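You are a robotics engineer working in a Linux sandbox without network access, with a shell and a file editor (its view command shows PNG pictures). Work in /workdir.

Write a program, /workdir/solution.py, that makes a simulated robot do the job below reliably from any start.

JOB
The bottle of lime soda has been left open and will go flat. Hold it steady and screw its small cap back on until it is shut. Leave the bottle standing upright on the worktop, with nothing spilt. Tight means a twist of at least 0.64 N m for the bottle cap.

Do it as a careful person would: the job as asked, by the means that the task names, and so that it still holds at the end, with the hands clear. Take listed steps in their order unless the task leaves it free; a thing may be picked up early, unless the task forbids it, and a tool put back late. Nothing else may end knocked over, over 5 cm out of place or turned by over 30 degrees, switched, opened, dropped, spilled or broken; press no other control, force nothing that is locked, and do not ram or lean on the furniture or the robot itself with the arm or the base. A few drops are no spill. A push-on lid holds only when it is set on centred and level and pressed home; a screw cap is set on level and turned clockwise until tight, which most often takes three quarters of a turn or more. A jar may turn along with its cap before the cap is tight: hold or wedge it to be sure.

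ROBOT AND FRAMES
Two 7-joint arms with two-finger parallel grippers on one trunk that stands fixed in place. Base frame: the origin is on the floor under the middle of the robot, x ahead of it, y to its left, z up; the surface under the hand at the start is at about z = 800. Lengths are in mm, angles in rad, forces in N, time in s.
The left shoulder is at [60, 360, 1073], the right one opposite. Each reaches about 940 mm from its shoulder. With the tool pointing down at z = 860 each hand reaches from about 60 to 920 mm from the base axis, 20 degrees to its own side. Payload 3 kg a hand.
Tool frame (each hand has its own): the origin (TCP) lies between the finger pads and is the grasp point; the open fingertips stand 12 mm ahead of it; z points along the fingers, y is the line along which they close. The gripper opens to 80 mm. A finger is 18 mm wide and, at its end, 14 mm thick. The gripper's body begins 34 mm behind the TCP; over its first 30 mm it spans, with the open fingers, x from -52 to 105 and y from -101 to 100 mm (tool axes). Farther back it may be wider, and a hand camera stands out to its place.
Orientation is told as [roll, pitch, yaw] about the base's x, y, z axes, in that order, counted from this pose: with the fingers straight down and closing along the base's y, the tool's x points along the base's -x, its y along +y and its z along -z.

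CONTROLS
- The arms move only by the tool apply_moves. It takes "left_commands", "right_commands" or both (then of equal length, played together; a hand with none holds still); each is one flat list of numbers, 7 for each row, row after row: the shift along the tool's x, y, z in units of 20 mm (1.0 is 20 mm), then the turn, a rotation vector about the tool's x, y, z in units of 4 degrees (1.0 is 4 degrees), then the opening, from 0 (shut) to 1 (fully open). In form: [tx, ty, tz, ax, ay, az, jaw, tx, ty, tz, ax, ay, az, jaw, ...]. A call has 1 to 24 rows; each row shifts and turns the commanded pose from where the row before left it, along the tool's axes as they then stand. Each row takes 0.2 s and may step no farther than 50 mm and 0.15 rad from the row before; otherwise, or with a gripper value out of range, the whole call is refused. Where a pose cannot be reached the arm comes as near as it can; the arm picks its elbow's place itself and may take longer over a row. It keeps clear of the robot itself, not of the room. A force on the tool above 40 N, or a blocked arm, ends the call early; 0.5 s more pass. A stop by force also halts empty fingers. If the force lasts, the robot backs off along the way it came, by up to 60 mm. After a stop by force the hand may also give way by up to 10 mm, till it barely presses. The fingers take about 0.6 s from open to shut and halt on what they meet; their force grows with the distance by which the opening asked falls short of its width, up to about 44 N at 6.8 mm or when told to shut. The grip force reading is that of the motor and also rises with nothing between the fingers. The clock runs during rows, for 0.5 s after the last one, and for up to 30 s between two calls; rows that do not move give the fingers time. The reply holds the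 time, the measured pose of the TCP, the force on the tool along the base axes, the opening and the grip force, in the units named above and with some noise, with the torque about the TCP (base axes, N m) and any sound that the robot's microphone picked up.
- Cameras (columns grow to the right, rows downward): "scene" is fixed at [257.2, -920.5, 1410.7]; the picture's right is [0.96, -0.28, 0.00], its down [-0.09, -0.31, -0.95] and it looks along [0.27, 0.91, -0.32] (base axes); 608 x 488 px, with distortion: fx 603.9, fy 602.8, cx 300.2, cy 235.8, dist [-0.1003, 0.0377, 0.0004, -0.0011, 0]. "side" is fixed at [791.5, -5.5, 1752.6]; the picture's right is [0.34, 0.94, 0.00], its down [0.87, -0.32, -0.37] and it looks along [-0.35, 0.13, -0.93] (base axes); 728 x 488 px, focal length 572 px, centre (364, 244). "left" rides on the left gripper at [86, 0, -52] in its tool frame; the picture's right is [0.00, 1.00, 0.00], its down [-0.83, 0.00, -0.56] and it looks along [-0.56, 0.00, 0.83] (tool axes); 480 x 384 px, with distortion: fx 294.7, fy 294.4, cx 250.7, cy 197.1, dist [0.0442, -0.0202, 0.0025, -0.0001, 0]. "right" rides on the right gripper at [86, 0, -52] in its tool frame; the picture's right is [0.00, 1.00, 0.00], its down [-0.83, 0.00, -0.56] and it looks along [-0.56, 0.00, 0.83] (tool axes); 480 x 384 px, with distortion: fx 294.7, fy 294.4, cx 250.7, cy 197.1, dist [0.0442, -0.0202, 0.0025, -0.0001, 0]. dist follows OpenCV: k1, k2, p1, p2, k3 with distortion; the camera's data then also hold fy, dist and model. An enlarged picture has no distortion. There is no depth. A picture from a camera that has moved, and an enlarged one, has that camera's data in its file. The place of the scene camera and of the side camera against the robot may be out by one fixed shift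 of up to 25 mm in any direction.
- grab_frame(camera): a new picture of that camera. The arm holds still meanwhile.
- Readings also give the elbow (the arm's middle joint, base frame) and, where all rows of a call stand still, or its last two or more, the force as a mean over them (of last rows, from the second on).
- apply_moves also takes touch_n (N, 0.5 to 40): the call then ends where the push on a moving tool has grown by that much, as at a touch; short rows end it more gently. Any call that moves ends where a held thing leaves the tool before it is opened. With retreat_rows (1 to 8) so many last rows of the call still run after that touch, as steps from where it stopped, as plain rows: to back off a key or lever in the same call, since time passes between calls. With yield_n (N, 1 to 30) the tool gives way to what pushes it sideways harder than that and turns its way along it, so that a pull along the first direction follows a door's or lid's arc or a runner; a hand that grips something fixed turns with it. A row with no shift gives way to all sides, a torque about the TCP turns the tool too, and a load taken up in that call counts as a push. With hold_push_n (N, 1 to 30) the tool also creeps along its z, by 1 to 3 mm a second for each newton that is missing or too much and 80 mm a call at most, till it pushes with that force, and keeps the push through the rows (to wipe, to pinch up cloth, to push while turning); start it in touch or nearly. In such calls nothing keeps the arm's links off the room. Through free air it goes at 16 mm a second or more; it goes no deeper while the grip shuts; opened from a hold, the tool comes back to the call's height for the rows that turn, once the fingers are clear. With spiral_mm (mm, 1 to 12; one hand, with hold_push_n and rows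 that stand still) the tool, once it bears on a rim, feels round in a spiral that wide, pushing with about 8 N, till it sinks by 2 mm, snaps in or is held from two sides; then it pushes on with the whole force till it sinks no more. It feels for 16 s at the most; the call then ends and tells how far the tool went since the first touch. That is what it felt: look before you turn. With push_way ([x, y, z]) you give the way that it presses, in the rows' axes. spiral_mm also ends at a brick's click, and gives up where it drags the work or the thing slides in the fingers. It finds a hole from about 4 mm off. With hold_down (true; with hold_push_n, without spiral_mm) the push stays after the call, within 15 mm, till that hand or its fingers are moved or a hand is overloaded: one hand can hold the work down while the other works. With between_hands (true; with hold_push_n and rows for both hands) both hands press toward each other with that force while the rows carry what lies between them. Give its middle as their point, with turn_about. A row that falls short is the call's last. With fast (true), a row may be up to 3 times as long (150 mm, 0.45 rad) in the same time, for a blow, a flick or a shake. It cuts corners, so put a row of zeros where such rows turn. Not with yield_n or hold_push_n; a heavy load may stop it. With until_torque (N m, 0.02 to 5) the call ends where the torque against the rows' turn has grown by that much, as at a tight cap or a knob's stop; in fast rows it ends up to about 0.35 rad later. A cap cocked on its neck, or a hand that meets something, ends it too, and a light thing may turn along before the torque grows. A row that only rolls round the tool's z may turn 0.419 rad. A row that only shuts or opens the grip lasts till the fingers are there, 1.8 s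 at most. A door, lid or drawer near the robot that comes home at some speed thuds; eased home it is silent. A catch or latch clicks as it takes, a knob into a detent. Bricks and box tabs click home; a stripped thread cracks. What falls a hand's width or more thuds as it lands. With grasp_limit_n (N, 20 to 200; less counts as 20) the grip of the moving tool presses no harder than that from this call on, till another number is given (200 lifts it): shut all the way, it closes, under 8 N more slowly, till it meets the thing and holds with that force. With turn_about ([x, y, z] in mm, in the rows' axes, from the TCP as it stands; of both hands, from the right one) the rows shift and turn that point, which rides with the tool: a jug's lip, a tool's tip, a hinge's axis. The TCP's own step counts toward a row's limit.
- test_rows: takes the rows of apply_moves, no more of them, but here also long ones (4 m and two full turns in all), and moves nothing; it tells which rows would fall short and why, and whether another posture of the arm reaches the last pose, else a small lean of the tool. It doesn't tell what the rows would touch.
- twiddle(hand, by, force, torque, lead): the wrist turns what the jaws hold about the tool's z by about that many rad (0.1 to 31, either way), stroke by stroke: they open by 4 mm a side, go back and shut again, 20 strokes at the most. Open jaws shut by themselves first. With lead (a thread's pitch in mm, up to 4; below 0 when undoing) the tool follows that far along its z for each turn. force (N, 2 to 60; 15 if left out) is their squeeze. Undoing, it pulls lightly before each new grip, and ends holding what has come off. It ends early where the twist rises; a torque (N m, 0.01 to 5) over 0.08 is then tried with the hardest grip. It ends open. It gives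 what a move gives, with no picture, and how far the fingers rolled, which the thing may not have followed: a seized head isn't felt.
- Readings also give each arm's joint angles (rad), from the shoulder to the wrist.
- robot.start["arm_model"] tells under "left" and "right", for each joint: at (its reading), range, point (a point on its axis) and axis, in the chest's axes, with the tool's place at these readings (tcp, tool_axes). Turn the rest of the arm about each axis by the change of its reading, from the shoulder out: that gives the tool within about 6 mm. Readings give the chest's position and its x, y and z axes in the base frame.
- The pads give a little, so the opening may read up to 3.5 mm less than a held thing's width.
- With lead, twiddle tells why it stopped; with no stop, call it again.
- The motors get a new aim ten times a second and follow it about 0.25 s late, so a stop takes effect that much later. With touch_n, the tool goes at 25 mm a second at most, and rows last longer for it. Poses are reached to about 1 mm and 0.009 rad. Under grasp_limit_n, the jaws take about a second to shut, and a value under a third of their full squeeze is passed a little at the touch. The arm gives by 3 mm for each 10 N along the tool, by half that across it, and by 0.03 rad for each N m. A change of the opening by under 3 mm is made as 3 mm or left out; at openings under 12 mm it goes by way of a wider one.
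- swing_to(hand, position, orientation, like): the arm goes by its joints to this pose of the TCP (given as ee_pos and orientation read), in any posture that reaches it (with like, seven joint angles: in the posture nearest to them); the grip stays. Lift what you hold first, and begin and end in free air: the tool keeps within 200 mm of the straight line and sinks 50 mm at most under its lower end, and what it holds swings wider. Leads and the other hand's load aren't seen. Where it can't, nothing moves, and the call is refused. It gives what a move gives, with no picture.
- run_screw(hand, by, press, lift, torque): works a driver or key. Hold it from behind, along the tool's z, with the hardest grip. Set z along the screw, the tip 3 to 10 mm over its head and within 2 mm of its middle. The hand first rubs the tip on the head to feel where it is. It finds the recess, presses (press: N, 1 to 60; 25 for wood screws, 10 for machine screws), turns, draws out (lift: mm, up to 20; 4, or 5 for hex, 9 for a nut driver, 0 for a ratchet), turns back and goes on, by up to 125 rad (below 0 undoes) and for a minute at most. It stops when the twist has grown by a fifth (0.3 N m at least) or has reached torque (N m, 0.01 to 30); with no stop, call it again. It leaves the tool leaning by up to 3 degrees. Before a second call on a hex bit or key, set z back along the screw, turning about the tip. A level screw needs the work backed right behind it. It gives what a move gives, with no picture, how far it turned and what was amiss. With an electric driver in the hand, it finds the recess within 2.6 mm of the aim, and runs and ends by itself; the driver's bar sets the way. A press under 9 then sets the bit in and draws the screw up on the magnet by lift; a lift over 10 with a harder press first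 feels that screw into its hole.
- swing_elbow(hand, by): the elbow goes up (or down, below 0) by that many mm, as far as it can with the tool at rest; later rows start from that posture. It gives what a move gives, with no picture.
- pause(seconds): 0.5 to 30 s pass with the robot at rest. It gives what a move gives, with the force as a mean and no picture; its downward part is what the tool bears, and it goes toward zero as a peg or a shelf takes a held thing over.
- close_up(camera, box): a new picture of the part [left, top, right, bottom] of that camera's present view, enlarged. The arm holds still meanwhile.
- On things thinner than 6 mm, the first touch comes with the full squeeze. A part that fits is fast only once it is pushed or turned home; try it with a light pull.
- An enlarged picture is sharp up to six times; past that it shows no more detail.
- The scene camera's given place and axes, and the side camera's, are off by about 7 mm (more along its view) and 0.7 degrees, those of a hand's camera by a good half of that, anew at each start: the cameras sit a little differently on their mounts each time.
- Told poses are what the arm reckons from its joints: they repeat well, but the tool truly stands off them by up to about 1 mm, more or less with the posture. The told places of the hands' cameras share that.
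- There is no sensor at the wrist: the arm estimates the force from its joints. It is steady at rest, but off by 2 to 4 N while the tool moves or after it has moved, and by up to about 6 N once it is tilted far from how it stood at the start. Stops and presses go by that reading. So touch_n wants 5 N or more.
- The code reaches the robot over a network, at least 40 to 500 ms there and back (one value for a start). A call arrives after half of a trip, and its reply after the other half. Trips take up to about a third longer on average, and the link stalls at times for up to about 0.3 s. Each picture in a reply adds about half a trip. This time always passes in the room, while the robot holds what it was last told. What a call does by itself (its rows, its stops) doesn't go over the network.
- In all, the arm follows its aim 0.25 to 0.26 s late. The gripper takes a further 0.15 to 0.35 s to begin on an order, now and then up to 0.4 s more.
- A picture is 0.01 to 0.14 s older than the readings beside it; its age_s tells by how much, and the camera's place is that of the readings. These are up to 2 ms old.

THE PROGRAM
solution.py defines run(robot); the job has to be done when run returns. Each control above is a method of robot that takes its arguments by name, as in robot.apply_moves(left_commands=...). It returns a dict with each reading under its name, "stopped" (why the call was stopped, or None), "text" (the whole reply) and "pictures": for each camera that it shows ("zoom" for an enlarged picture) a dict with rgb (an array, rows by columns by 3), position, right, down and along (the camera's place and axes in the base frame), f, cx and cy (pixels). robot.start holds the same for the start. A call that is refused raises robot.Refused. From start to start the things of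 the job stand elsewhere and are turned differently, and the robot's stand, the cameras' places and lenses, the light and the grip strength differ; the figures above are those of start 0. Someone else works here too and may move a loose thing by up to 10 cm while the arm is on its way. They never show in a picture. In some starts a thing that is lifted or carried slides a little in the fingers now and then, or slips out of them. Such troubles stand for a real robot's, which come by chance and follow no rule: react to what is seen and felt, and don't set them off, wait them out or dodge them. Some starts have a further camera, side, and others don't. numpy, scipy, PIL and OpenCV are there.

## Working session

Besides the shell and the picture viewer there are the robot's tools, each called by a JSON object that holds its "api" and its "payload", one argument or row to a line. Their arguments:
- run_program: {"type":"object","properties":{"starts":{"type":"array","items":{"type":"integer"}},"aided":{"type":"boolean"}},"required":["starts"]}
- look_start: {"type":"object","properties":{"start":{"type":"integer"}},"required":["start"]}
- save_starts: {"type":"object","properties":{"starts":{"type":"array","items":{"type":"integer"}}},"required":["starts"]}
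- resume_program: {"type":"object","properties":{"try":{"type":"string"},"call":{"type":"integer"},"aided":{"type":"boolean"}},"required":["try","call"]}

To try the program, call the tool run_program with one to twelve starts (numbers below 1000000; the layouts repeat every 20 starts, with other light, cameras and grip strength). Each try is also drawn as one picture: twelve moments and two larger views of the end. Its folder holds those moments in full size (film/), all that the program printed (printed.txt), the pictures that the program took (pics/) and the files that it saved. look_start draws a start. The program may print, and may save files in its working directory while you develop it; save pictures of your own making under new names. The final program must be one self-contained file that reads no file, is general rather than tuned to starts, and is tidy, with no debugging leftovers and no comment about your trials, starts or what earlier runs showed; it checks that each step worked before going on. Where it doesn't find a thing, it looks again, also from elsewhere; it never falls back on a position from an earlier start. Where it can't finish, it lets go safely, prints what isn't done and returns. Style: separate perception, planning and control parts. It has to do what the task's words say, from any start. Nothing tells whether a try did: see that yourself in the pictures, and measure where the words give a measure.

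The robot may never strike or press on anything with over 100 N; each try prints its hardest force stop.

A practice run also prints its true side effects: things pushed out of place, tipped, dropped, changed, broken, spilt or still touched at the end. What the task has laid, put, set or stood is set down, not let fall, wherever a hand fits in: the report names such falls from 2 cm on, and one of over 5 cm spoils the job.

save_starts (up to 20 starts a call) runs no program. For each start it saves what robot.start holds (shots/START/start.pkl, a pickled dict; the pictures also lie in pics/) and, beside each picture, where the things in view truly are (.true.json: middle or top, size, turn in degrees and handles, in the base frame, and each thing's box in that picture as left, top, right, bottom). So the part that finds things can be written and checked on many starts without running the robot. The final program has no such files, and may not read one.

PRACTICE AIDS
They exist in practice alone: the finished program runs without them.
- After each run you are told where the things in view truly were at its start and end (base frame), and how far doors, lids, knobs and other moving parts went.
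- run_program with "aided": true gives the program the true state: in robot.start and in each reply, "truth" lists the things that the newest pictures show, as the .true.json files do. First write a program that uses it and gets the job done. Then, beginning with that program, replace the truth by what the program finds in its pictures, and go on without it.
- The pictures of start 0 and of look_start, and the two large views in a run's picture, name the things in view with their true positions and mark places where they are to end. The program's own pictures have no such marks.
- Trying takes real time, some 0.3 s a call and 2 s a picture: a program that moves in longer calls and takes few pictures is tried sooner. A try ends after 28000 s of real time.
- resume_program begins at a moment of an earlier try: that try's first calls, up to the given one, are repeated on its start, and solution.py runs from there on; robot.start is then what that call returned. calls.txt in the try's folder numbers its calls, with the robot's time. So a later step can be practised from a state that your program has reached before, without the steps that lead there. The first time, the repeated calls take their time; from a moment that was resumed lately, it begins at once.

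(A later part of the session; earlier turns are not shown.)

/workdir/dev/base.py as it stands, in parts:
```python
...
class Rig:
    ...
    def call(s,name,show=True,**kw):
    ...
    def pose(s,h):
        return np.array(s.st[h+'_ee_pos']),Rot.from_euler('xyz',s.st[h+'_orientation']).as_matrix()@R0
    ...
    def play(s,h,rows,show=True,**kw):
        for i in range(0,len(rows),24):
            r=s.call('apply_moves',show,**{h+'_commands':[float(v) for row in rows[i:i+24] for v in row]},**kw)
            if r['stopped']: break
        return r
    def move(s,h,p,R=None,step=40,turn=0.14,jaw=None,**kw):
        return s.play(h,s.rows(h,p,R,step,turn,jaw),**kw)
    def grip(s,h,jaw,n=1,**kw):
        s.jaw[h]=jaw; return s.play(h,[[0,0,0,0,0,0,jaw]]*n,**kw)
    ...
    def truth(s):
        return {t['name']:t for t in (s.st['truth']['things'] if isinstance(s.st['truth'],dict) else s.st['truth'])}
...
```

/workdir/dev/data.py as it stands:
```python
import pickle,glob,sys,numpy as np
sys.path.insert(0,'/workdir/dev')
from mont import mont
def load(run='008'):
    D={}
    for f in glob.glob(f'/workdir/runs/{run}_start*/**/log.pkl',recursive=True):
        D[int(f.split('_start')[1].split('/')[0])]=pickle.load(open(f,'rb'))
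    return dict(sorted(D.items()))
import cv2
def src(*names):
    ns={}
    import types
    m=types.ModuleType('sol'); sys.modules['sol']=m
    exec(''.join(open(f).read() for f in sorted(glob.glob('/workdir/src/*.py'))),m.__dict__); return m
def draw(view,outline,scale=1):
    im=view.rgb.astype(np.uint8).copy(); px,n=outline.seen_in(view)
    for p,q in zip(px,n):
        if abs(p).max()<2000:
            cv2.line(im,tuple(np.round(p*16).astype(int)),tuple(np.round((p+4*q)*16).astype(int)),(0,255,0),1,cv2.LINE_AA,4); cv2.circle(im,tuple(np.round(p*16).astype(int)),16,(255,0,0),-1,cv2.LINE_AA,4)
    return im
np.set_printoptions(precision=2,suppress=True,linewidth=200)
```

```bash
cd /workdir && python3 dev/calls.py 012_start1 50 150 | cut -c1-250 | grep -v "^.* grip<.* 2 {}"
```

```text
50 60.4 r swing<pick_cap<<module> 0 {} [680.3, -80.4, 1219.8] [-0.004, 0.002, 0.164] F [2.1, -1.8, -0.3] T [0.2, -0.06, -0.03] w 79.9 0.0   
51 62.9 r move<pick_cap<<module> 9 {} [680.4, -79.8, 934.1] [0.0, -0.003, 0.155] F [1.7, -0.3, 0.4] T [0.14, -0.12, -0.03] w 79.9 0.1   
52 close_up part_view<close_up<measure_cap [('bottle o', [589.0, 141.0, 907.0], 164.0, 0), ('bottle c', [680.0, -80.0, 808.0], 0.0, 0)]
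      fit fit_upright measure_cap [680.29 -79.34 800.  ] 0.98
53 64.4 r move<pick_cap<<module> 3 {} [680.1, -78.8, 855.0] [0.007, 0.002, 0.161] F [2.3, -0.9, -0.3] T [0.08, -0.03, 0.08] w 79.9 0.1   
54 close_up part_view<close_up<measure_cap [('bottle o', [589.0, 141.0, 907.0], 164.0, 0), ('bottle c', [680.0, -80.0, 808.0], 0.0, 0)]
      fit fit_upright measure_cap [680.32 -79.36 800.  ] 1.0
55 66.2 r move<pick_cap<<module> 4 {} [679.4, -79.4, 821.9] [-0.002, -0.002, 0.161] F [0.7, -1.1, 0.4] T [0.23, -0.22, -0.04] w 79.9 0.0   
56 67.0 r move<pick_cap<<module> 1 {} [680.7, -79.6, 823.2] [-0.002, -0.002, 0.162] F [0.2, -1.3, 0.0] T [0.15, -0.18, -0.09] w 79.9 0.1   
57 67.8 r move<pick_cap<<module> 1 {} [680.8, -79.5, 821.9] [-0.002, -0.002, 0.162] F [0.5, -1.1, 0.3] T [0.12, -0.1, -0.09] w 79.9 0.1   
58 68.5 r move<pick_cap<<module> 1 {} [679.9, -79.2, 823.0] [0.007, 0.002, 0.162] F [1.1, -1.2, 0.3] T [0.06, -0.16, -0.06] w 79.9 0.1   
59 69.7 r feel<pick_cap<<module> 3 {'touch_n': 6.0} [680.2, -79.5, 814.1] [-0.005, 0.005, 0.16] F [1.2, -0.7, 0.3] T [0.05, -0.16, -0.01] w 79.9 0.1   
60 71.1 r grip<pick_cap<<module> 1 {'grasp_limit_n': 200.0} [680.2, -79.5, 814.2] [-0.005, 0.005, 0.16] F [1.1, -0.7, 0.5] T [0.04, -0.19, -0.03] w 30.2 46.2   
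62 74.7 r move<seat_cap<<module> 10 {} [680.0, -79.8, 1064.7] [-0.005, 0.005, 0.162] F [1.9, -1.1, -0.9] T [0.22, -0.04, -0.15] w 30.2 45.9   
63 77.4 r move<seat_cap<<module> 10 {} [587.5, 140.7, 1063.8] [0.004, -0.004, 0.763] F [0.2, -1.1, -0.9] T [0.09, -0.08, -0.21] w 30.2 46.0   
64 close_up part_view<close_up<seat_cap [('bottle o', [589.0, 141.0, 907.0], 164.0, 0), ('bottle c', [588.0, 140.0, 1057.0], 34.0, 1)]
      fit fit_held_cap seat_cap [-0.44  0.02 14.4  -0.  ] 0.45
      fit fit_upright fit_neck [590.29 141.89 799.99] 0.94
65 79.1 r move<seat_cap<<module> 3 {} [590.2, 141.9, 1040.2] [-0.005, 0.0, 0.754] F [0.9, -0.5, -0.2] T [-0.04, -0.02, 0.04] w 30.2 46.3   
66 79.8 r move<seat_cap<<module> 1 {} [590.5, 141.7, 1040.5] [0.005, -0.002, 0.763] F [1.3, -0.2, -0.8] T [-0.06, 0.0, 0.06] w 30.2 45.9   
67 80.8 r move<seat_cap<<module> 1 {} [589.0, 141.5, 1039.9] [-0.003, 0.005, 0.756] F [1.5, 0.3, -0.5] T [-0.03, -0.09, -0.03] w 30.2 45.8   
68 81.7 r move<seat_cap<<module> 1 {} [590.3, 141.1, 1040.5] [-0.004, 0.003, 0.758] F [1.0, 0.2, -0.2] T [0.0, -0.12, -0.04] w 30.2 46.3   
69 close_up part_view<close_up<seat_cap [('bottle o', [589.0, 141.0, 907.0], 164.0, 0), ('bottle c', [591.0, 140.0, 1034.0], 34.0, 0)]
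      fit fit_held_cap seat_cap [-0.49  0.06 14.4  -0.  ] 0.45
      fit fit_upright fit_neck [590.46 141.71 799.99] 0.83
70 83.0 r move<seat_cap<<module> 1 {} [590.0, 141.6, 1031.5] [0.003, -0.007, 0.758] F [0.3, -0.2, 0.3] T [0.0, -0.09, -0.02] w 30.2 46.2   
71 83.8 r move<seat_cap<<module> 1 {} [590.3, 141.7, 1031.6] [0.005, 0.002, 0.765] F [0.1, -0.1, -0.5] T [-0.03, -0.11, -0.12] w 30.2 46.3   
72 84.6 r move<seat_cap<<module> 1 {} [590.8, 141.1, 1031.7] [-0.004, 0.004, 0.757] F [0.1, -0.2, -0.5] T [-0.01, -0.15, -0.14] w 30.2 46.1   
73 85.3 r move<seat_cap<<module> 1 {} [589.4, 141.2, 1031.0] [-0.005, -0.004, 0.757] F [0.2, -0.6, -0.7] T [0.01, -0.12, -0.18] w 30.2 45.6   
74 close_up part_view<close_up<seat_cap [('bottle o', [589.0, 141.0, 907.0], 164.0, 0), ('bottle c', [590.0, 140.0, 1025.0], 34.0, 1)]
      fit fit_held_cap seat_cap [-0.48 -0.04 14.4  -0.  ] 0.42
      fit fit_upright fit_neck [590.76 141.81 799.99] 0.83
75 86.6 r move<seat_cap<<module> 1 {} [591.0, 141.4, 1031.4] [0.006, 0.002, 0.755] F [0.6, -0.5, -0.7] T [0.03, -0.16, -0.24] w 30.2 45.7   
76 87.4 r move<seat_cap<<module> 1 {} [590.4, 142.3, 1031.3] [-0.004, 0.004, 0.765] F [0.1, -1.6, -0.8] T [0.18, -0.21, -0.29] w 30.2 45.8   
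77 88.2 r move<seat_cap<<module> 1 {} [590.3, 140.1, 1031.5] [0.004, -0.007, 0.756] F [0.4, -1.7, -0.3] T [0.28, -0.11, -0.26] w 30.2 46.6   
78 89.0 r move<seat_cap<<module> 1 {} [590.5, 142.3, 1031.6] [-0.003, 0.004, 0.756] F [0.7, -1.2, 0.4] T [0.21, -0.21, -0.22] w 30.2 45.7   
79 90.7 r feel<seat_cap<<module> 8 {'touch_n': 6.0} [589.9, 141.1, 1022.2] [0.0, 0.005, 0.756] F [-0.7, 0.3, -3.0] T [0.07, 0.01, 0.01] w 30.2 45.6  stopped in row 6 (right hand): the force on the tool changed by as much as was asked; the commanded p
80 93.7 r roll<screw_cap<<module> 12 {'hold_push_n': 5.0} [590.5, 141.8, 1021.1] [0.012, 0.007, -0.441] F [-2.1, -1.4, 5.2] T [0.21, 0.09, -0.1] w 30.2 46.1   
81 95.7 r grip<regrip_cap<screw_cap 1 {'grasp_limit_n': 200.0} [590.6, 141.6, 1021.3] [0.016, 0.011, -0.443] F [0.9, -0.7, 0.7] T [0.06, -0.14, -0.15] w 48.2 0.0   
83 99.7 r roll<regrip_cap<screw_cap 12 {} [590.9, 141.1, 1017.7] [-0.007, 0.007, -2.134] F [1.8, -1.0, -0.5] T [-0.01, 0.01, -0.15] w 48.2 0.0   
84 100.5 r move<regrip_cap<screw_cap 1 {} [590.2, 142.4, 1017.5] [0.002, 0.004, -2.138] F [1.4, -1.0, -0.6] T [0.05, -0.1, -0.1] w 48.2 0.1   
85 101.3 r move<regrip_cap<screw_cap 1 {} [590.9, 141.4, 1017.1] [-0.004, -0.005, -2.14] F [1.2, -1.2, -0.2] T [0.11, -0.08, -0.06] w 48.2 0.2   
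86 102.0 r move<regrip_cap<screw_cap 1 {} [591.0, 142.1, 1017.9] [0.005, -0.002, -2.133] F [1.7, -0.7, 0.2] T [0.05, 0.03, 0.01] w 48.2 0.1   
87 103.7 r grip<regrip_cap<screw_cap 1 {'grasp_limit_n': 200.0} [590.9, 142.0, 1018.3] [0.003, -0.002, -2.134] F [1.2, -0.4, -0.1] T [0.14, -0.09, 0.02] w 30.6 45.8   
89 110.1 r roll<screw_cap<<module> 24 {'hold_push_n': 5.0, 'until_torque': 0.35} [589.8, 140.7, 1016.6] [0.01, 0.003, 1.76] F [-0.9, -3.8, 7.0] T [-0.23, 0.52, -0.1] w 30.6 45.6   
90 117.0 r roll<screw_cap<<module> 24 {'hold_push_n': 5.0, 'until_torque': 0.35} [589.4, 143.7, 1015.9] [0.011, -0.006, -0.636] F [-2.3, 1.3, 4.4] T [0.23, -0.12, 0.0] w 30.6 46.1   
91 118.0 r roll<screw_cap<<module> 2 {'hold_push_n': 5.0, 'until_torque': 0.35} [589.5, 143.4, 1015.7] [0.013, -0.005, -0.838] F [-1.5, 0.9, 4.6] T [0.03, -0.24, -0.03] w 30.6 45.5   
92 119.9 r grip<regrip_cap<screw_cap 1 {'grasp_limit_n': 200.0} [588.8, 144.4, 1015.3] [0.021, -0.009, -0.836] F [1.6, -0.9, 0.5] T [-0.03, -0.04, -0.14] w 47.5 0.0   
94 124.1 r roll<regrip_cap<screw_cap 13 {} [590.9, 141.7, 1012.1] [0.007, 0.0, -2.136] F [1.2, -0.7, 1.0] T [0.11, -0.09, -0.1] w 47.5 0.0   
95 124.8 r move<regrip_cap<screw_cap 1 {} [590.6, 142.6, 1012.3] [-0.002, 0.004, -2.143] F [1.2, -0.9, 0.3] T [0.14, -0.02, -0.07] w 47.5 0.0   
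96 125.6 r move<regrip_cap<screw_cap 1 {} [590.3, 141.4, 1012.0] [-0.005, -0.005, -2.144] F [1.8, -1.2, -0.5] T [0.13, 0.04, -0.1] w 47.5 0.0   
97 126.4 r move<regrip_cap<screw_cap 1 {} [591.2, 141.9, 1011.8] [0.007, 0.0, -2.134] F [1.6, -1.0, -0.4] T [0.17, 0.03, -0.2] w 47.5 0.1   
98 127.2 r move<regrip_cap<screw_cap 1 {} [590.6, 141.2, 1013.1] [-0.002, 0.003, -2.135] F [0.6, -0.7, -0.2] T [0.12, -0.06, -0.23] w 47.5 0.0   
99 128.4 r grip<regrip_cap<screw_cap 1 {'grasp_limit_n': 200.0} [590.2, 141.5, 1013.0] [-0.003, 0.002, -2.135] F [-0.5, -1.0, 0.2] T [0.12, -0.02, -0.16] w 31.0 46.2   
101 136.8 r roll<screw_cap<<module> 24 {'hold_push_n': 5.0, 'until_torque': 0.35} [590.1, 141.5, 1011.4] [-0.002, 0.0, 1.759] F [-0.8, -2.3, 4.2] T [0.14, -0.03, -0.11] w 31.0 46.4   
102 142.5 r roll<screw_cap<<module> 24 {'hold_push_n': 5.0, 'until_torque': 0.35} [589.8, 141.5, 1010.2] [-0.005, 0.002, -0.302] F [0.6, -1.5, -0.3] T [0.15, -0.05, -0.33] w 31.0 46.4  stopped in row 22 (right hand): the torque grew by the amount ask
103 143.6 r roll<screw_cap<<module> 8 {'hold_push_n': 5.0, 'until_torque': 0.35} [589.4, 142.0, 1010.0] [-0.005, 0.0, -0.379] F [0.9, -0.8, -0.1] T [0.15, -0.05, -0.37] w 31.0 46.0  stopped in row 3 (right hand): the torque grew by the amount asked; 
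104 144.6 r roll<screw_cap<<module> 7 {'hold_push_n': 5.0, 'until_torque': 0.35} [588.6, 142.5, 1010.2] [-0.004, -0.002, -0.447] F [1.2, -0.7, 0.3] T [0.0, -0.08, -0.29] w 31.0 45.7  stopped in row 3 (right hand): the torque grew by the amount asked;
105 145.6 r roll<screw_cap<<module> 7 {'hold_push_n': 5.0, 'until_torque': 0.35} [588.4, 142.9, 1009.9] [0.0, -0.002, -0.499] F [1.1, 0.9, 0.1] T [-0.06, -0.13, -0.22] w 31.0 46.0  stopped in row 3 (right hand): the torque grew by the amount asked; t
106 146.6 r roll<screw_cap<<module> 6 {'hold_push_n': 5.0, 'until_torque': 0.35} [588.2, 143.1, 1009.8] [0.002, -0.003, -0.55] F [0.8, -0.5, 0.2] T [0.09, -0.04, -0.14] w 31.0 45.9  stopped in row 2 (right hand): the torque grew by the amount asked; 
107 147.6 r roll<screw_cap<<module> 6 {'hold_push_n': 5.0, 'until_torque': 0.35} [587.7, 143.7, 1009.8] [0.002, -0.003, -0.595] F [1.1, 0.0, -0.3] T [0.03, -0.07, -0.24] w 31.0 45.6  stopped in row 3 (right hand): the torque grew by the amount asked;
108 148.3 r roll<screw_cap<<module> 1 {} [587.4, 143.7, 1009.8] [0.003, -0.004, -0.618] F [1.0, 0.1, -0.8] T [0.11, -0.15, 0.17] w 31.0 46.1   
109 149.1 r roll<screw_cap<<module> 1 {} [587.5, 143.6, 1009.8] [0.004, -0.004, -0.642] F [2.0, -0.6, -0.4] T [0.13, -0.02, 0.65] w 30.6 45.8   
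110 149.9 r roll<screw_cap<<module> 1 {} [587.6, 143.3, 1009.7] [0.004, -0.001, -0.695] F [1.1, -0.8, 0.0] T [0.1, -0.01, 0.47] w 30.6 45.8   
111 150.7 r roll<screw_cap<<module> 1 {} [587.6, 143.4, 1009.7] [0.003, -0.001, -0.731] F [2.0, 0.1, -0.3] T [0.0, 0.0, 0.4] w 30.6 46.2   
112 152.1 r roll<screw_cap<<module> 1 {} [587.6, 143.4, 1009.7] [0.004, -0.002, -0.773] F [1.1, -0.9, 0.0] T [-0.04, -0.06, 0.24] w 30.6 46.4   
113 152.9 r roll<screw_cap<<module> 1 {} [587.2, 143.6, 1009.7] [0.004, 0.0, -0.805] F [-0.1, -1.2, 0.4] T [0.05, -0.14, 0.68] w 30.6 45.7   
114 154.4 r grip<screw_cap<<module> 1 {'grasp_limit_n': 200.0} [584.9, 142.8, 1009.5] [-0.003, 0.0, -0.808] F [-11.4, -8.5, 1.7] T [0.06, -0.32, 0.45] w 78.5 0.0   
116 156.2 r grip<<module><_run_code 1 {'grasp_limit_n': 200.0} [584.9, 142.9, 1009.4] [-0.003, 0.0, -0.811] F [-12.0, -7.9, 2.0] T [0.14, -0.28, 0.39] w 78.5 0.0   
118 158.3 r move<<module><_run_code 2 {} [581.6, 137.4, 1021.2] [-0.065, -0.007, -0.81] F [0.7, -1.6, -2.2] T [-0.11, -0.01, 0.12] w 79.9 0.0  stopped in row 2 (right hand): the force on the tool passed its limit at 45 N (the readings are from after 
119 159.7 l grip<leave_bottle<<module> 1 {'grasp_limit_n': 200.0} [592.4, 148.7, 901.2] [2.176, 1.548, -2.304] F [-0.4, 0.3, -1.0] T [0.02, -0.53, 0.04] w 79.9 0.1   
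121 162.3 l move<leave_bottle<<module> 5 {} [573.7, 230.1, 901.0] [2.164, 1.55, -2.316] F [-2.0, -1.1, -1.9] T [0.02, -0.53, 0.38] w 79.9 0.1   
122 164.4 l move<rise<leave_bottle 10 {} [570.8, 230.7, 1124.4] [-1.352, 1.533, 0.457] F [0.2, 0.1, -19.9] T [0.45, -1.48, 0.32] w 79.6 0.1  stopped in row 8 (left hand): the force on the tool passed its limit at 64 N (the readings are from after the
123 166.0 r move<rise<wait_at 5 {} [575.1, 155.3, 1189.1] [-0.01, 0.073, -0.797] F [-0.1, 0.3, -7.1] T [-0.15, -0.11, -0.1] w 79.9 0.4   
124 169.1 r swing<wait_at<survey 0 {} [559.7, -230.9, 1219.9] [0.0, -0.004, -0.002] F [0.9, -0.3, 0.0] T [0.14, 0.0, -0.08] w 79.9 0.1   ['heard: thud, thud']
125 171.2 l move<rise<wait_at 4 {} [571.0, 231.9, 1219.3] [-0.892, 1.553, 0.92] F [-1.1, -0.7, 0.5] T [0.13, -0.55, 0.37] w 79.9 0.0   
126 175.2 l swing<wait_at<survey 0 {} [560.6, 229.9, 1220.2] [0.003, -0.002, -0.004] F [-1.4, -1.6, -0.4] T [0.21, -0.29, -0.14] w 79.9 0.0   
127 grab_frame whole_view<survey<<module> [('bottle o', [506.0, -61.0, 831.0], -156.0, 90), ('bottle c', [464.0, 33.0, 831.0], -156.0, 90)]
      fit fit_mount_error whole_view [-0.04  0.13 -0.11 -0.   -0.    0.  ] 0.97
128 grab_frame whole_view<survey<<module> [('bottle o', [506.0, -61.0, 831.0], -156.0, 90), ('bottle c', [464.0, 33.0, 831.0], -156.0, 90)]
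      fit fit_mount_error whole_view [-0.32  0.04 -0.08 -0.   -0.    0.  ] 0.96
129 close_up part_view<survey<<module> [('bottle o', [506.0, -61.0, 831.0], -156.0, 90), ('bottle c', [464.0, 33.0, 831.0], -156.0, 90)]
130 close_up part_view<survey<<module> [('bottle o', [506.0, -61.0, 831.0], -156.0, 90), ('bottle c', [464.0, 33.0, 831.0], -156.0, 90)]
131 close_up part_view<survey<<module> [('bottle o', [506.0, -61.0, 831.0], -156.0, 90), ('bottle c', [464.0, 33.0, 831.0], -156.0, 90)]
132 close_up part_view<survey<<module> [('bottle o', [506.0, -61.0, 831.0], -156.0, 90), ('bottle c', [464.0, 33.0, 831.0], -156.0, 90)]
133 close_up part_view<survey<<module> [('bottle o', [506.0, -61.0, 831.0], -156.0, 90), ('bottle c', [464.0, 33.0, 831.0], -156.0, 90)]
134 close_up part_view<survey<<module> [('bottle o', [506.0, -61.0, 831.0], -156.0, 90), ('bottle c', [464.0, 33.0, 831.0], -156.0, 90)]
135 close_up part_view<survey<<module> [('bottle o', [506.0, -61.0, 831.0], -156.0, 90), ('bottle c', [464.0, 33.0, 831.0], -156.0, 90)]
136 close_up part_view<survey<<module> [('bottle o', [506.0, -61.0, 831.0], -156.0, 90), ('bottle c', [464.0, 33.0, 831.0], -156.0, 90)]
137 178.9 l swing<wait_at<survey 0 {} [470.2, 330.4, 1219.7] [0.001, -0.003, -0.604] F [-0.4, -2.3, -1.5] T [0.34, -0.19, 0.22] w 79.9 0.1   
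138 180.8 r swing<wait_at<survey 0 {} [469.8, -330.3, 1220.3] [0.002, -0.004, 0.602] F [-0.1, -1.7, 0.0] T [0.24, -0.13, -0.16] w 79.9 0.0   
139 grab_frame whole_view<survey<<module> [('bottle o', [506.0, -61.0, 831.0], -156.0, 90)]
      fit fit_mount_error whole_view [ 0.1   0.04 -0.08 -0.    0.   -0.  ] 0.97
140 grab_frame whole_view<survey<<module> [('bottle o', [506.0, -61.0, 831.0], -156.0, 90)]
      fit fit_mount_error whole_view [-0.26  0.17 -0.16 -0.   -0.    0.  ] 0.96
141 close_up part_view<survey<<module> [('bottle o', [506.0, -61.0, 831.0], -156.0, 90)]
142 close_up part_view<survey<<module> [('bottle o', [506.0, -61.0, 831.0], -156.0, 90)]
143 close_up part_view<survey<<module> [('bottle o', [506.0, -61.0, 831.0], -156.0, 90)]
144 close_up part_view<survey<<module> [('bottle o', [506.0, -61.0, 831.0], -156.0, 90)]
145 close_up part_view<survey<<module> [('bottle o', [506.0, -61.0, 831.0], -156.0, 90)]
146 close_up part_view<survey<<module> [('bottle o', [506.0, -61.0, 831.0], -156.0, 90)]
147 close_up part_view<survey<<module> [('bottle o', [506.0, -61.0, 831.0], -156.0, 90)]
148 close_up part_view<survey<<module> [('bottle o', [506.0, -61.0, 831.0], -156.0, 90)]
149 185.4 l swing<wait_at<survey 0 {} [600.2, 200.6, 1220.2] [-0.002, -0.003, 0.602] F [-2.7, -1.3, 0.5] T [0.08, -0.45, -0.15] w 79.9 0.0   
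150 188.1 r swing<wait_at<survey 0 {} [600.4, -199.6, 1220.5] [-0.003, -0.002, -0.599] F [-0.6, -1.2, -0.9] T [0.06, -0.39, -0.15] w 79.9 0.0   
```

View /workdir/runs/012_start1/film.png

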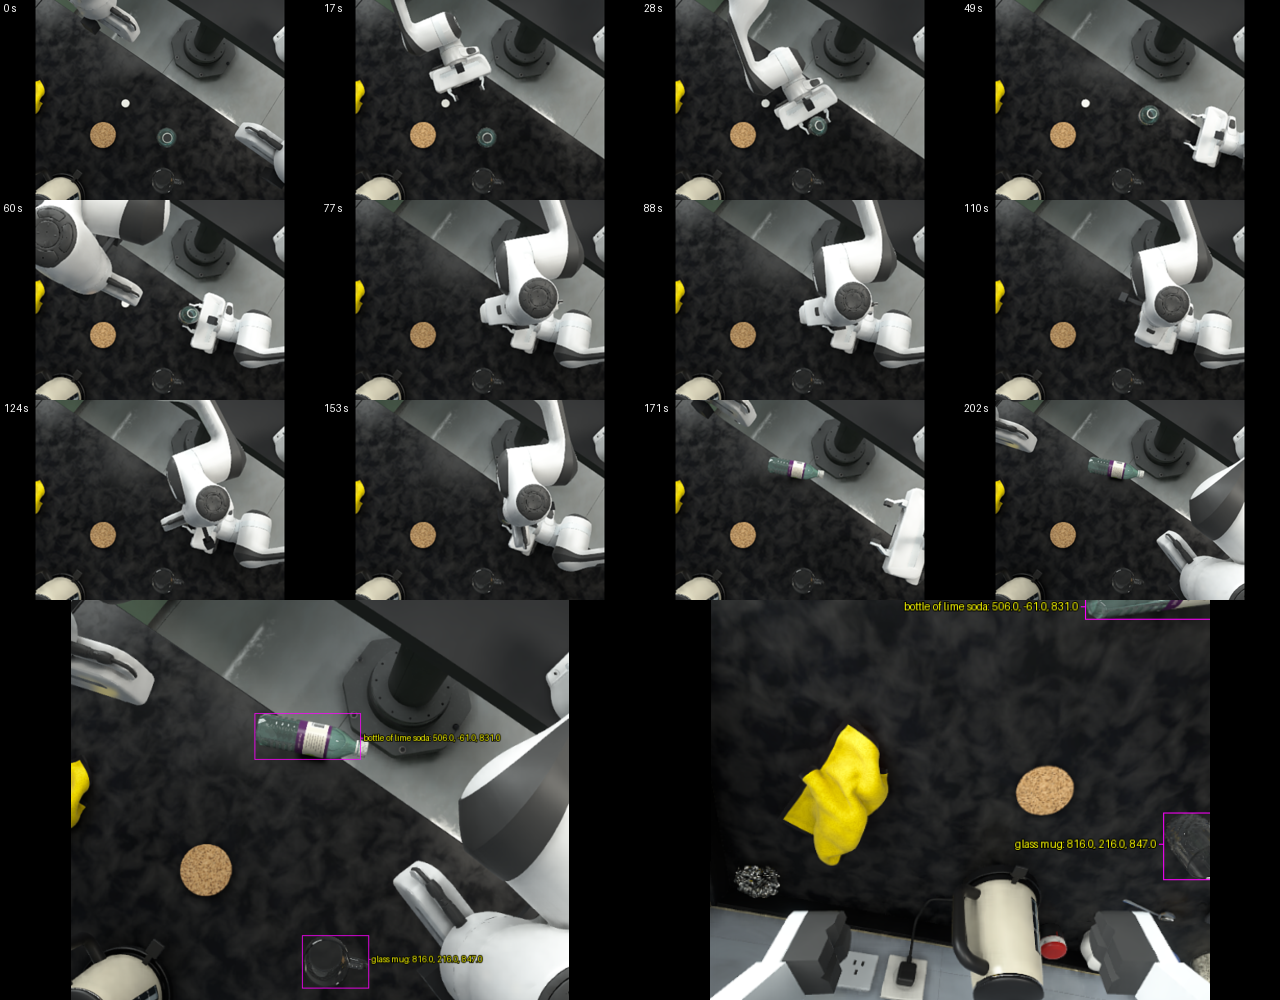

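```bash
cd /workdir && cat > dev/e9.py <<'E'
def run(robot):
    import warnings; warnings.simplefilter('ignore')
    np.set_printoptions(precision=1,suppress=True,linewidth=200)
    g=Rig(robot); g.jaw={'left':0.0,'right':0.0}
    g.move('right',g.pose('right')[0]+[0,0,20],show=False)
    p0,R=g.pose('right'); c=np.zeros(3); q=np.array(g.st['right_joint angles'])
    def go(d,n=1,tail=0,**kw):
        nonlocal c,q
        d=np.array(d,float); c=c+d
        g.play('right',[[*(R.T@d/n/20),0,0,0,0]]*n+[[0]*7]*tail,show=False,**kw)
        p,Rn=g.pose('right'); qn=np.array(g.st['right_joint angles'])
        print(d,n,tail,kw or '','err',p-p0-c,'rot',1000*Rot.from_matrix(Rn@R.T).as_rotvec(),'dq',1000*(qn-q)); q=qn
    go([0,0,0]); go([0,0,0],tail=5)
    for k in range(3): go([0,0,-3])
    for k in range(2): go([0,0,3])
    for k in range(3): go([0,0,-3],3,touch_n=6)
    go([0,0,10],3)
    for k in range(3): go([.5,0,0])
    for k in range(3): go([-.5,0,0])
    for k in range(3): go([0,.5,0])
    for k in range(3): go([0,-.5,0])
    go([0,0,0],tail=5)
    for k in range(3): go([0,0,-8],4); go([0,0,8],4)
    for k in range(2): go([1,0,-8],4); go([-1,0,8],4)
    for k in range(2): go([0,1,-8],4); go([0,-1,8],4)
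E
cat dev/kin.py dev/base.py dev/e9.py > solution.py; grep -n "" runs/012_start1/calls.txt | sed -n 66,72p
```

```text
66:66 79.8 s apply_moves
67:67 80.8 s apply_moves
68:68 81.7 s apply_moves
69:69 81.8 s close_up
70:70 83.0 s apply_moves
71:71 83.8 s apply_moves
72:72 84.6 s apply_moves
```

{"api": "resume_program", "payload": {
  "try": "012_start1",
  "call": 68,
  "aided": true
}}

```text
start 1: the program ran to its end; ended at 124 s after 39 calls; force stops 0; side effects: soda bottle is still touched; soda bottle/cap is still touched; picture: runs/013_start1/film.png
truly, at the start (base frame, mm): bottle of lime soda middle [695.0, 121.0, 907.0], turned 148.0 degrees; bottle cap middle [680.0, -80.0, 808.0], turned 0.0 degrees
truly, at the end (base frame, mm): bottle of lime soda middle [589.0, 141.0, 907.0], turned 164.0 degrees; bottle cap middle [591.0, 140.0, 1053.0], turned 34.0 degrees; glass mug middle [816.0, 216.0, 847.0], turned 118.0 degrees; coaster middle [830.0, -80.0, 803.0], turned 10.0 degrees; kitchen scale tare button middle [844.0, 435.0, 819.0], slid to -0.0 (shut 0.0, open 2.0)
truly, parts that move: kettle switch turns from 0 (shut) to 14 (open) degrees: 0 at the start, 0 to 0 on the way, 0 at the end; top drawer slides from 0 (shut) to 360 (open) mm: 0 at the start, 0 to 0 on the way, 0 at the end; kitchen scale tare button slides from 0 (shut) to 2 (open) mm: -0 at the start, -0 to -0 on the way, -0 at the end; electric kettle lid turns from 0 (shut) to 82 (open) degrees: -0 at the start, -0 to -0 on the way, -0 at the end; middle drawer slides from 0 (shut) to 360 (open) mm: 0 at the start, 0 to 0 on the way, 0 at the end
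. 0.] dq [ 0.  0.  0.  2.  0. -2.  0.]
[0.5 0.  0. ] 1 0  err [ 0.   0.  -0.1] rot [0. 0. 0.] dq [ 0.  6.  0. -7.  0.  4. -2.]
[0.5 0.  0. ] 1 0  err [-0.1 -0.4  0.1] rot [0. 0. 0.] dq [-2.  0.  0.  0.  0.  0.  0.]
[-0.5  0.   0. ] 1 0  err [ 0.4 -0.4  0. ] rot [0. 0. 0.] dq [0. 0. 0. 0. 0. 0. 0.]
[-0.5  0.   0. ] 1 0  err [0.2 0.5 0.1] rot [0. 0. 0.] dq [2. 0. 0. 0. 0. 0. 2.]
[-0.5  0.   0. ] 1 0  err [ 0.1 -0.3  0. ] rot [-0.  -1.4 -1. ] dq [ 0. -6.  2.  7.  0. -4.  0.]
[0.  0.5 0. ] 1 0  err [ 0.1 -0.7 -0.2] rot [-0.7 -0.7  1. ] dq [0. 0. 0. 0. 0. 0. 0.]
[0.  0.5 0. ] 1 0  err [ 0.1  0.4 -0.3] rot [-0.7 -0.7  1. ] dq [ 1.  7.  0. -9.  0.  4.  2.]
[0.  0.5 0. ] 1 0  err [ 0.2 -0.2 -0.3] rot [-0.7 -0.7  1. ] dq [ 0. -1.  0.  0.  0.  0.  0.]
[ 0.  -0.5  0. ] 1 0  err [ 0.2  0.3 -0.3] rot [-0.7 -0.7  1. ] dq [0. 0. 0. 0. 0. 0. 0.]
[ 0.  -0.5  0. ] 1 0  err [ 0.  -0.8 -0.1] rot [-0.  -1.4 -1. ] dq [-3. -6.  0.  9.  0. -4. -2.]
[ 0.  -0.5  0. ] 1 0  err [-0.1 -0.2 -0.3] rot [ 0.7 -0.7  1. ] dq [2. 2. 0. 0. 0. 0. 0.]
[0. 0. 0.] 1 5  err [-0.1 -0.2 -0.2] rot [ 0.7 -0.7  1. ] dq [ 0. -2.  0.  0.  0.  0.  0.]
[ 0.  0. -8.] 4 0  err [-0.1 -0.1  0.4] rot [-0.7 -0.7 -1. ] dq [ -2.   4.   0.  15.   0. -17.   2.]
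[0. 0. 8.] 4 0  err [0.  0.  0.4] rot [ 0.7 -0.7 -0. ] dq [  0.  -2.   0. -15.   0.  19.  -2.]
[ 0.  0. -8.] 4 0  err [ 0.1  0.  -0.1] rot [ 0.7 -0.7 -1. ] dq [  0.   2.   0.  15.   0. -19.   2.]
[0. 0. 8.] 4 0  err [ 0.1  0.1 -0.3] rot [-0.  -1.4  1. ] dq [  0.  -2.   0. -15.   0.  17.  -2.]
[ 0.  0. -8.] 4 0  err [0.2 0.1 0.2] rot [-0.7 -0.7 -1. ] dq [  0.   2.   0.  15.  -1. -17.   2.]
[0. 0. 8.] 4 0  err [0.3 0.1 0.1] rot [0. 0. 1.] dq [  0.  -2.   0. -17.   1.  19.  -2.]
[ 1.  0. -8.] 4 0  err [ 0.5 -0.1  0.1] rot [ 0.7 -0.7 -1. ] dq [ -2.   7.   0.  10.  -1. -16.   0.]
[-1.  0.  8.] 4 0  err [-0.4 -0.2  0.4] rot [-0.7 -0.7  1. ] dq [ 2. -9.  2. -6.  1. 14.  0.]
[ 1.  0. -8.] 4 0  err [ 0.7  0.4 -0.1] rot [-0.7 -0.7  1. ] dq [ -2.   9.  -2.   5.  -1. -14.   0.]
[-1.  0.  8.] 4 0  err [ 0.8 -0.4 -0.1] rot [-0.7 -0.7  1. ] dq [  2.  -5.   2. -11.   0.  16.   0.]
[ 0.  1. -8.] 4 0  err [-0.1 -0.3 -0.4] rot [-0.7 -0.7  1. ] dq [  0.   3.   0.  18.   0. -19.   2.]
[ 0. -1.  8.] 4 0  err [ 0.  -0.6  0.1] rot [ 0.6 -2.1  1. ] dq [ -2.  -8.   0. -11.   0.  15.  -2.]
[ 0.  1. -8.] 4 0  err [ 0.1  0.1 -0.1] rot [-0.7 -0.7  1. ] dq [  2.   8.   0.   9.   0. -13.   2.]
[ 0. -1.  8.] 4 0  err [ 0.4 -0.5  0.4] rot [ 0. -0. -1.] dq [ -2.  -7.   0. -12.   0.  17.  -2.]
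```

```bash
cd /workdir && head -14 runs/013_start1/printed.txt
```

```text
[0. 0. 0.] 1 0  err [0.1 0.  0.1] rot [0. 0. 0.] dq [ 0.  0.  0.  1.  2. -2.  0.]
[0. 0. 0.] 1 5  err [0.1 0.  0.1] rot [0. 0. 0.] dq [0. 0. 0. 0. 0. 0. 0.]
[ 0.  0. -3.] 1 0  err [ 0.1 -0.1 -0.1] rot [0. 0. 0.] dq [ 0.  2.  0.  6. -2. -7.  0.]
[ 0.  0. -3.] 1 0  err [0.  0.1 0.6] rot [0. 0. 0.] dq [ 0.  0.  0.  5.  0. -5.  0.]
[ 0.  0. -3.] 1 0  err [0.1 0.  0.4] rot [0. 0. 0.] dq [ 0.  2.  0.  7.  0. -8.  0.]
[0. 0. 3.] 1 0  err [0.1 0.1 0.1] rot [0. 0. 0.] dq [ 0. -2.  0. -6.  0.  5.  0.]
[0. 0. 3.] 1 0  err [-0.1  0.1  0.1] rot [0. 0. 0.] dq [ 0.  0.  0. -6.  0.  8.  0.]
[ 0.  0. -3.] 3 0 {'touch_n': 6} err [ 0.1  0.3 -0.3] rot [0. 0. 0.] dq [ 0.  0.  0.  6.  0. -7.  0.]
[ 0.  0. -3.] 3 0 {'touch_n': 6} err [ 0.1 -0.3  0.2] rot [0. 0. 0.] dq [-2.  0.  0.  6.  0. -6.  0.]
[ 0.  0. -3.] 3 0 {'touch_n': 6} err [-0.2  0.1  0.6] rot [0. 0. 0.] dq [ 0.  2.  0.  7.  0. -7.  2.]
[ 0.  0. 10.] 3 0  err [-0.1 -0.2  1. ] rot [0. 0. 0.] dq [  2.  -4.   0. -23.   0.  24.  -2.]
[0.5 0.  0. ] 1 0  err [-0.4 -0.2  0.1] rot [0. 0. 0.] dq [ 0.  0.  0.  2.  0. -2.  0.]
[0.5 0.  0. ] 1 0  err [ 0.   0.  -0.1] rot [0. 0. 0.] dq [ 0.  6.  0. -7.  0.  4. -2.]
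[0.5 0.  0. ] 1 0  err [-0.1 -0.4  0.1] rot [0. 0. 0.] dq [-2.  0.  0.  0.  0.  0.  0.]
```

```bash
cd /workdir && cat > dev/e10.py <<'E'
def run(robot):
    import warnings; warnings.simplefilter('ignore')
    np.set_printoptions(precision=2,suppress=True,linewidth=200)
    g=Rig(robot); g.jaw={'left':0.0,'right':0.0}
    def roll(a,n=1,tail=0,**kw): return g.play('right',[[0,0,0,0,0,np.degrees(a/n)/4,g.jaw['right']]]*n+[[0]*6+[g.jaw['right']]]*tail,show=False,**kw)
    def tr():
        g.call('grab_frame',False,camera='right'); T=g.truth(); b=T.get('bottle of lime soda',{}).get('yaw',np.nan); c=T.get('bottle cap',{}).get('yaw',np.nan); return b,c,(c-b)%360
    def rep(tag,look=True):
        print(tag,'yaw %.1f'%np.degrees(g.st['right_orientation'][2]),'Tz',g.st['right_ft_torque'][2],'L',g.st['left_ft_torque'][2],'F',g.st['right_contact_force'],g.st['right_grip_width'],g.st['right_gripper_force'],tr() if look else '')
    rep('start'); roll(1.55,16); rep('ran')
    for k in range(36):
        roll(0.025); rep(k,k%2==1)
    g.grip('right',0.55,n=3,show=False); rep('open')
    roll(-1.0,4); g.grip('right',0,n=5,show=False); rep('closed')
    for k in range(12):
        roll(0.015); rep(k,k%4==3)
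    roll(0.8,24); rep('slow slip')
    g.grip('right',0.55,n=3,show=False); rep('open')
    r=g.call('twiddle',hand='right',by=3,force=60,torque=1.5,lead=3); rep('twiddled')
E
cat dev/kin.py dev/base.py dev/e10.py > solution.py
```

```text
(no output)
```

{"api": "resume_program", "payload": {
  "try": "012_start1",
  "call": 101,
  "aided": true
}}

```text
start 1: the program ran to its end; ended at 230 s after 83 calls; force stops 0; side effects: soda bottle is still touched; picture: runs/014_start1/film.png
truly, at the start (base frame, mm): bottle of lime soda middle [695.0, 121.0, 907.0], turned 148.0 degrees; bottle cap middle [680.0, -80.0, 808.0], turned 0.0 degrees
truly, at the end (base frame, mm): bottle of lime soda middle [588.0, 147.0, 907.0], turned 143.0 degrees; bottle cap middle [588.0, 147.0, 1010.0], turned 101.0 degrees; glass mug middle [816.0, 216.0, 847.0], turned 118.0 degrees; coaster middle [830.0, -80.0, 803.0], turned 10.0 degrees
truly, parts that move: kitchen scale tare button slides from 0 (shut) to 2 (open) mm: -0 at the start, -0 to -0 on the way, -0 at the end
1.0, 338.0)
22 yaw -20.1 Tz 0.52 L 0.19 F [-1.1, -1.1, 4.0] 30.6 46.3 
23 yaw -21.2 Tz 0.45 L 0.26 F [-1.3, -1.1, 3.6] 30.6 46.5 (163.0, 139.0, 336.0)
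24 yaw -22.5 Tz 0.55 L 0.18 F [-1.2, -1.0, 3.6] 30.6 46.5 
25 yaw -23.8 Tz 0.56 L 0.12 F [-2.2, -1.2, 3.4] 30.6 46.0 (163.0, 136.0, 333.0)
26 yaw -25.0 Tz 0.53 L 0.07 F [-1.7, -1.2, 3.6] 30.6 46.2 
27 yaw -26.8 Tz 0.55 L -0.19 F [-1.7, -1.1, 3.2] 30.6 46.0 (161.0, 133.0, 332.0)
28 yaw -27.9 Tz 0.64 L -0.22 F [-1.6, -1.8, 3.0] 30.6 46.0 
29 yaw -29.8 Tz 0.49 L -0.17 F [-3.1, -1.7, 2.3] 30.6 46.5 (160.0, 130.0, 330.0)
30 yaw -31.7 Tz 0.4 L 0.09 F [-2.8, 0.9, 2.8] 30.6 46.5 
31 yaw -33.0 Tz 0.31 L 0.1 F [-2.6, -0.7, 2.4] 30.6 45.7 (157.0, 127.0, 330.0)
32 yaw -34.4 Tz 0.32 L 0.15 F [-2.1, 0.4, 2.3] 30.6 46.0 
33 yaw -35.8 Tz 0.26 L 0.28 F [-3.3, 0.2, 2.3] 30.6 45.3 (154.0, 124.0, 330.0)
34 yaw -37.4 Tz 0.55 L 0.19 F [-2.8, -0.3, 2.4] 30.6 45.2 
35 yaw -38.2 Tz 0.78 L -0.08 F [-3.0, 0.0, 2.6] 30.6 45.3 (152.0, 122.0, 330.0)
open yaw -37.7 Tz 0.42 L 0.19 F [-4.8, -3.0, 0.2] 42.8 0.1 (152.0, 123.0, 331.0)
closed yaw 17.7 Tz -0.07 L 0.35 F [-1.3, 1.1, 2.5] 30.2 46.1 (153.0, 173.0, 20.0)
0 yaw 16.9 Tz 0.0 L 0.46 F [-1.3, 1.8, 2.3] 30.2 45.9 
1 yaw 16.1 Tz -0.03 L 0.4 F [-0.8, 1.6, 3.0] 30.2 45.6 
2 yaw 15.3 Tz 0.04 L 0.4 F [-1.8, 2.6, 2.5] 30.2 46.4 
3 yaw 14.3 Tz 0.05 L 0.4 F [-1.6, 1.6, 2.6] 30.2 45.8 (153.0, 170.0, 17.0)
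4 yaw 13.8 Tz 0.07 L 0.4 F [-1.6, 1.8, 3.1] 30.2 45.9 
5 yaw 12.7 Tz 0.07 L 0.41 F [-1.7, 1.6, 2.6] 30.2 46.0 
6 yaw 11.8 Tz 0.06 L 0.41 F [-2.7, 2.2, 2.3] 30.2 46.2 
7 yaw 10.9 Tz 0.02 L 0.44 F [-2.7, 1.5, 2.5] 30.2 46.1 (153.0, 167.0, 14.0)
8 yaw 10.1 Tz 0.06 L 0.41 F [-2.4, 0.8, 2.3] 30.2 45.5 
9 yaw 9.3 Tz 0.12 L 0.3 F [-2.5, 0.8, 1.8] 30.2 45.8 
10 yaw 8.3 Tz 0.05 L 0.37 F [-2.1, 1.0, 1.9] 30.2 46.4 
11 yaw 7.7 Tz 0.05 L 0.4 F [-1.9, 0.9, 2.9] 30.2 46.2 (153.0, 163.0, 10.0)
slow slip yaw -36.7 Tz 0.81 L -0.52 F [-2.0, 0.9, 3.7] 30.2 46.4 (151.0, 119.0, 328.0)
open yaw -36.0 Tz 0.33 L -0.02 F [-3.8, -3.5, 0.7] 43.6 0.1 (152.0, 120.0, 328.0)
twiddle {'hand': 'right', 'by': 3, 'force': 60, 'torque': 1.5, 'lead': 3} t 230.0 STOP the twist at the wrist rose to the torque asked for pics []
    right [586.4, 147.3, 1011.1] [0.006, -0.007, -0.258] F [1.6, -1.9, 0.5] T [0.17, 0.1, 0.03] w 46.8 0.1 q7 1.044
    TEXT ['fingers rolled: 0.436', 'strokes: 3', 'stopped: the twist at the wrist rose to the torque asked for']
twiddled yaw -14.8 Tz 0.03 L 0.18 F [1.6, -1.9, 0.5] 46.8 0.1 (143.0, 101.0, 318.0)
```

```bash
cd /workdir && cat runs/014_start1/printed.txt | cut -c1-200 | head -48
```

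```text
start yaw 100.8 Tz -0.11 L 0.37 F [-0.8, -2.3, 4.2] 31.0 46.3 (164.0, -100.0, 96.0)
ran yaw 11.9 Tz 0.01 L 0.48 F [-0.8, -1.5, 2.6] 31.0 46.2 (164.0, 172.0, 8.0)
0 yaw 10.6 Tz 0.02 L 0.37 F [-1.7, -2.4, 2.0] 31.0 45.9 
1 yaw 9.2 Tz -0.03 L 0.47 F [-1.5, -1.9, 2.6] 31.0 46.0 (164.0, 170.0, 6.0)
2 yaw 7.8 Tz -0.04 L 0.47 F [-1.8, -1.9, 2.6] 31.0 45.8 
3 yaw 6.3 Tz -0.1 L 0.49 F [-1.9, -0.9, 2.1] 31.0 45.8 (164.0, 167.0, 3.0)
4 yaw 4.9 Tz -0.03 L 0.48 F [-0.7, -1.3, 3.1] 31.0 45.8 
5 yaw 3.4 Tz -0.05 L 0.46 F [-2.0, -1.2, 2.8] 31.0 46.5 (164.0, 164.0, 0.0)
6 yaw 1.9 Tz -0.05 L 0.47 F [-1.1, -1.2, 2.7] 31.0 46.4 
7 yaw 0.4 Tz 0.0 L 0.53 F [-2.2, -1.8, 2.6] 31.0 46.1 (164.0, 161.0, 357.0)
8 yaw -0.7 Tz -0.02 L 0.52 F [-1.7, -0.5, 2.5] 31.0 45.9 
9 yaw -2.2 Tz -0.03 L 0.52 F [-1.1, -0.6, 2.5] 30.6 46.3 (164.0, 158.0, 354.0)
10 yaw -3.9 Tz 0.04 L 0.6 F [-1.6, -0.7, 2.6] 30.6 46.8 
11 yaw -5.2 Tz -0.02 L 0.57 F [-1.7, -1.2, 3.1] 30.6 46.2 (164.0, 155.0, 351.0)
12 yaw -6.6 Tz -0.02 L 0.52 F [-1.0, -0.2, 2.8] 30.6 45.6 
13 yaw -8.1 Tz 0.01 L 0.54 F [-1.5, -0.5, 3.2] 30.6 46.0 (164.0, 152.0, 348.0)
14 yaw -9.3 Tz 0.03 L 0.44 F [-1.0, -0.7, 3.1] 30.6 46.1 
15 yaw -10.8 Tz 0.13 L 0.39 F [-1.0, 0.2, 3.2] 30.6 45.6 (164.0, 149.0, 345.0)
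16 yaw -12.1 Tz 0.26 L 0.23 F [-1.4, -0.8, 3.3] 30.6 46.0 
17 yaw -13.4 Tz 0.3 L 0.26 F [-1.3, -1.0, 4.1] 30.6 45.9 (164.0, 146.0, 342.0)
18 yaw -14.8 Tz 0.27 L 0.15 F [-1.0, -0.4, 2.9] 30.6 45.3 
19 yaw -16.2 Tz 0.26 L 0.22 F [-1.5, -1.7, 3.4] 30.6 46.1 (163.0, 143.0, 340.0)
20 yaw -17.3 Tz 0.32 L 0.1 F [-2.2, -1.7, 3.7] 30.6 46.0 
21 yaw -18.6 Tz 0.45 L 0.03 F [-0.9, -1.1, 3.6] 30.6 45.9 (163.0, 141.0, 338.0)
22 yaw -20.1 Tz 0.52 L 0.19 F [-1.1, -1.1, 4.0] 30.6 46.3 
23 yaw -21.2 Tz 0.45 L 0.26 F [-1.3, -1.1, 3.6] 30.6 46.5 (163.0, 139.0, 336.0)
24 yaw -22.5 Tz 0.55 L 0.18 F [-1.2, -1.0, 3.6] 30.6 46.5 
25 yaw -23.8 Tz 0.56 L 0.12 F [-2.2, -1.2, 3.4] 30.6 46.0 (163.0, 136.0, 333.0)
26 yaw -25.0 Tz 0.53 L 0.07 F [-1.7, -1.2, 3.6] 30.6 46.2 
27 yaw -26.8 Tz 0.55 L -0.19 F [-1.7, -1.1, 3.2] 30.6 46.0 (161.0, 133.0, 332.0)
28 yaw -27.9 Tz 0.64 L -0.22 F [-1.6, -1.8, 3.0] 30.6 46.0 
29 yaw -29.8 Tz 0.49 L -0.17 F [-3.1, -1.7, 2.3] 30.6 46.5 (160.0, 130.0, 330.0)
30 yaw -31.7 Tz 0.4 L 0.09 F [-2.8, 0.9, 2.8] 30.6 46.5 
31 yaw -33.0 Tz 0.31 L 0.1 F [-2.6, -0.7, 2.4] 30.6 45.7 (157.0, 127.0, 330.0)
32 yaw -34.4 Tz 0.32 L 0.15 F [-2.1, 0.4, 2.3] 30.6 46.0 
33 yaw -35.8 Tz 0.26 L 0.28 F [-3.3, 0.2, 2.3] 30.6 45.3 (154.0, 124.0, 330.0)
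34 yaw -37.4 Tz 0.55 L 0.19 F [-2.8, -0.3, 2.4] 30.6 45.2 
35 yaw -38.2 Tz 0.78 L -0.08 F [-3.0, 0.0, 2.6] 30.6 45.3 (152.0, 122.0, 330.0)
open yaw -37.7 Tz 0.42 L 0.19 F [-4.8, -3.0, 0.2] 42.8 0.1 (152.0, 123.0, 331.0)
closed yaw 17.7 Tz -0.07 L 0.35 F [-1.3, 1.1, 2.5] 30.2 46.1 (153.0, 173.0, 20.0)
0 yaw 16.9 Tz 0.0 L 0.46 F [-1.3, 1.8, 2.3] 30.2 45.9 
1 yaw 16.1 Tz -0.03 L 0.4 F [-0.8, 1.6, 3.0] 30.2 45.6 
2 yaw 15.3 Tz 0.04 L 0.4 F [-1.8, 2.6, 2.5] 30.2 46.4 
3 yaw 14.3 Tz 0.05 L 0.4 F [-1.6, 1.6, 2.6] 30.2 45.8 (153.0, 170.0, 17.0)
4 yaw 13.8 Tz 0.07 L 0.4 F [-1.6, 1.8, 3.1] 30.2 45.9 
5 yaw 12.7 Tz 0.07 L 0.41 F [-1.7, 1.6, 2.6] 30.2 46.0 
6 yaw 11.8 Tz 0.06 L 0.41 F [-2.7, 2.2, 2.3] 30.2 46.2 
7 yaw 10.9 Tz 0.02 L 0.44 F [-2.7, 1.5, 2.5] 30.2 46.1 (153.0, 167.0, 14.0)
```

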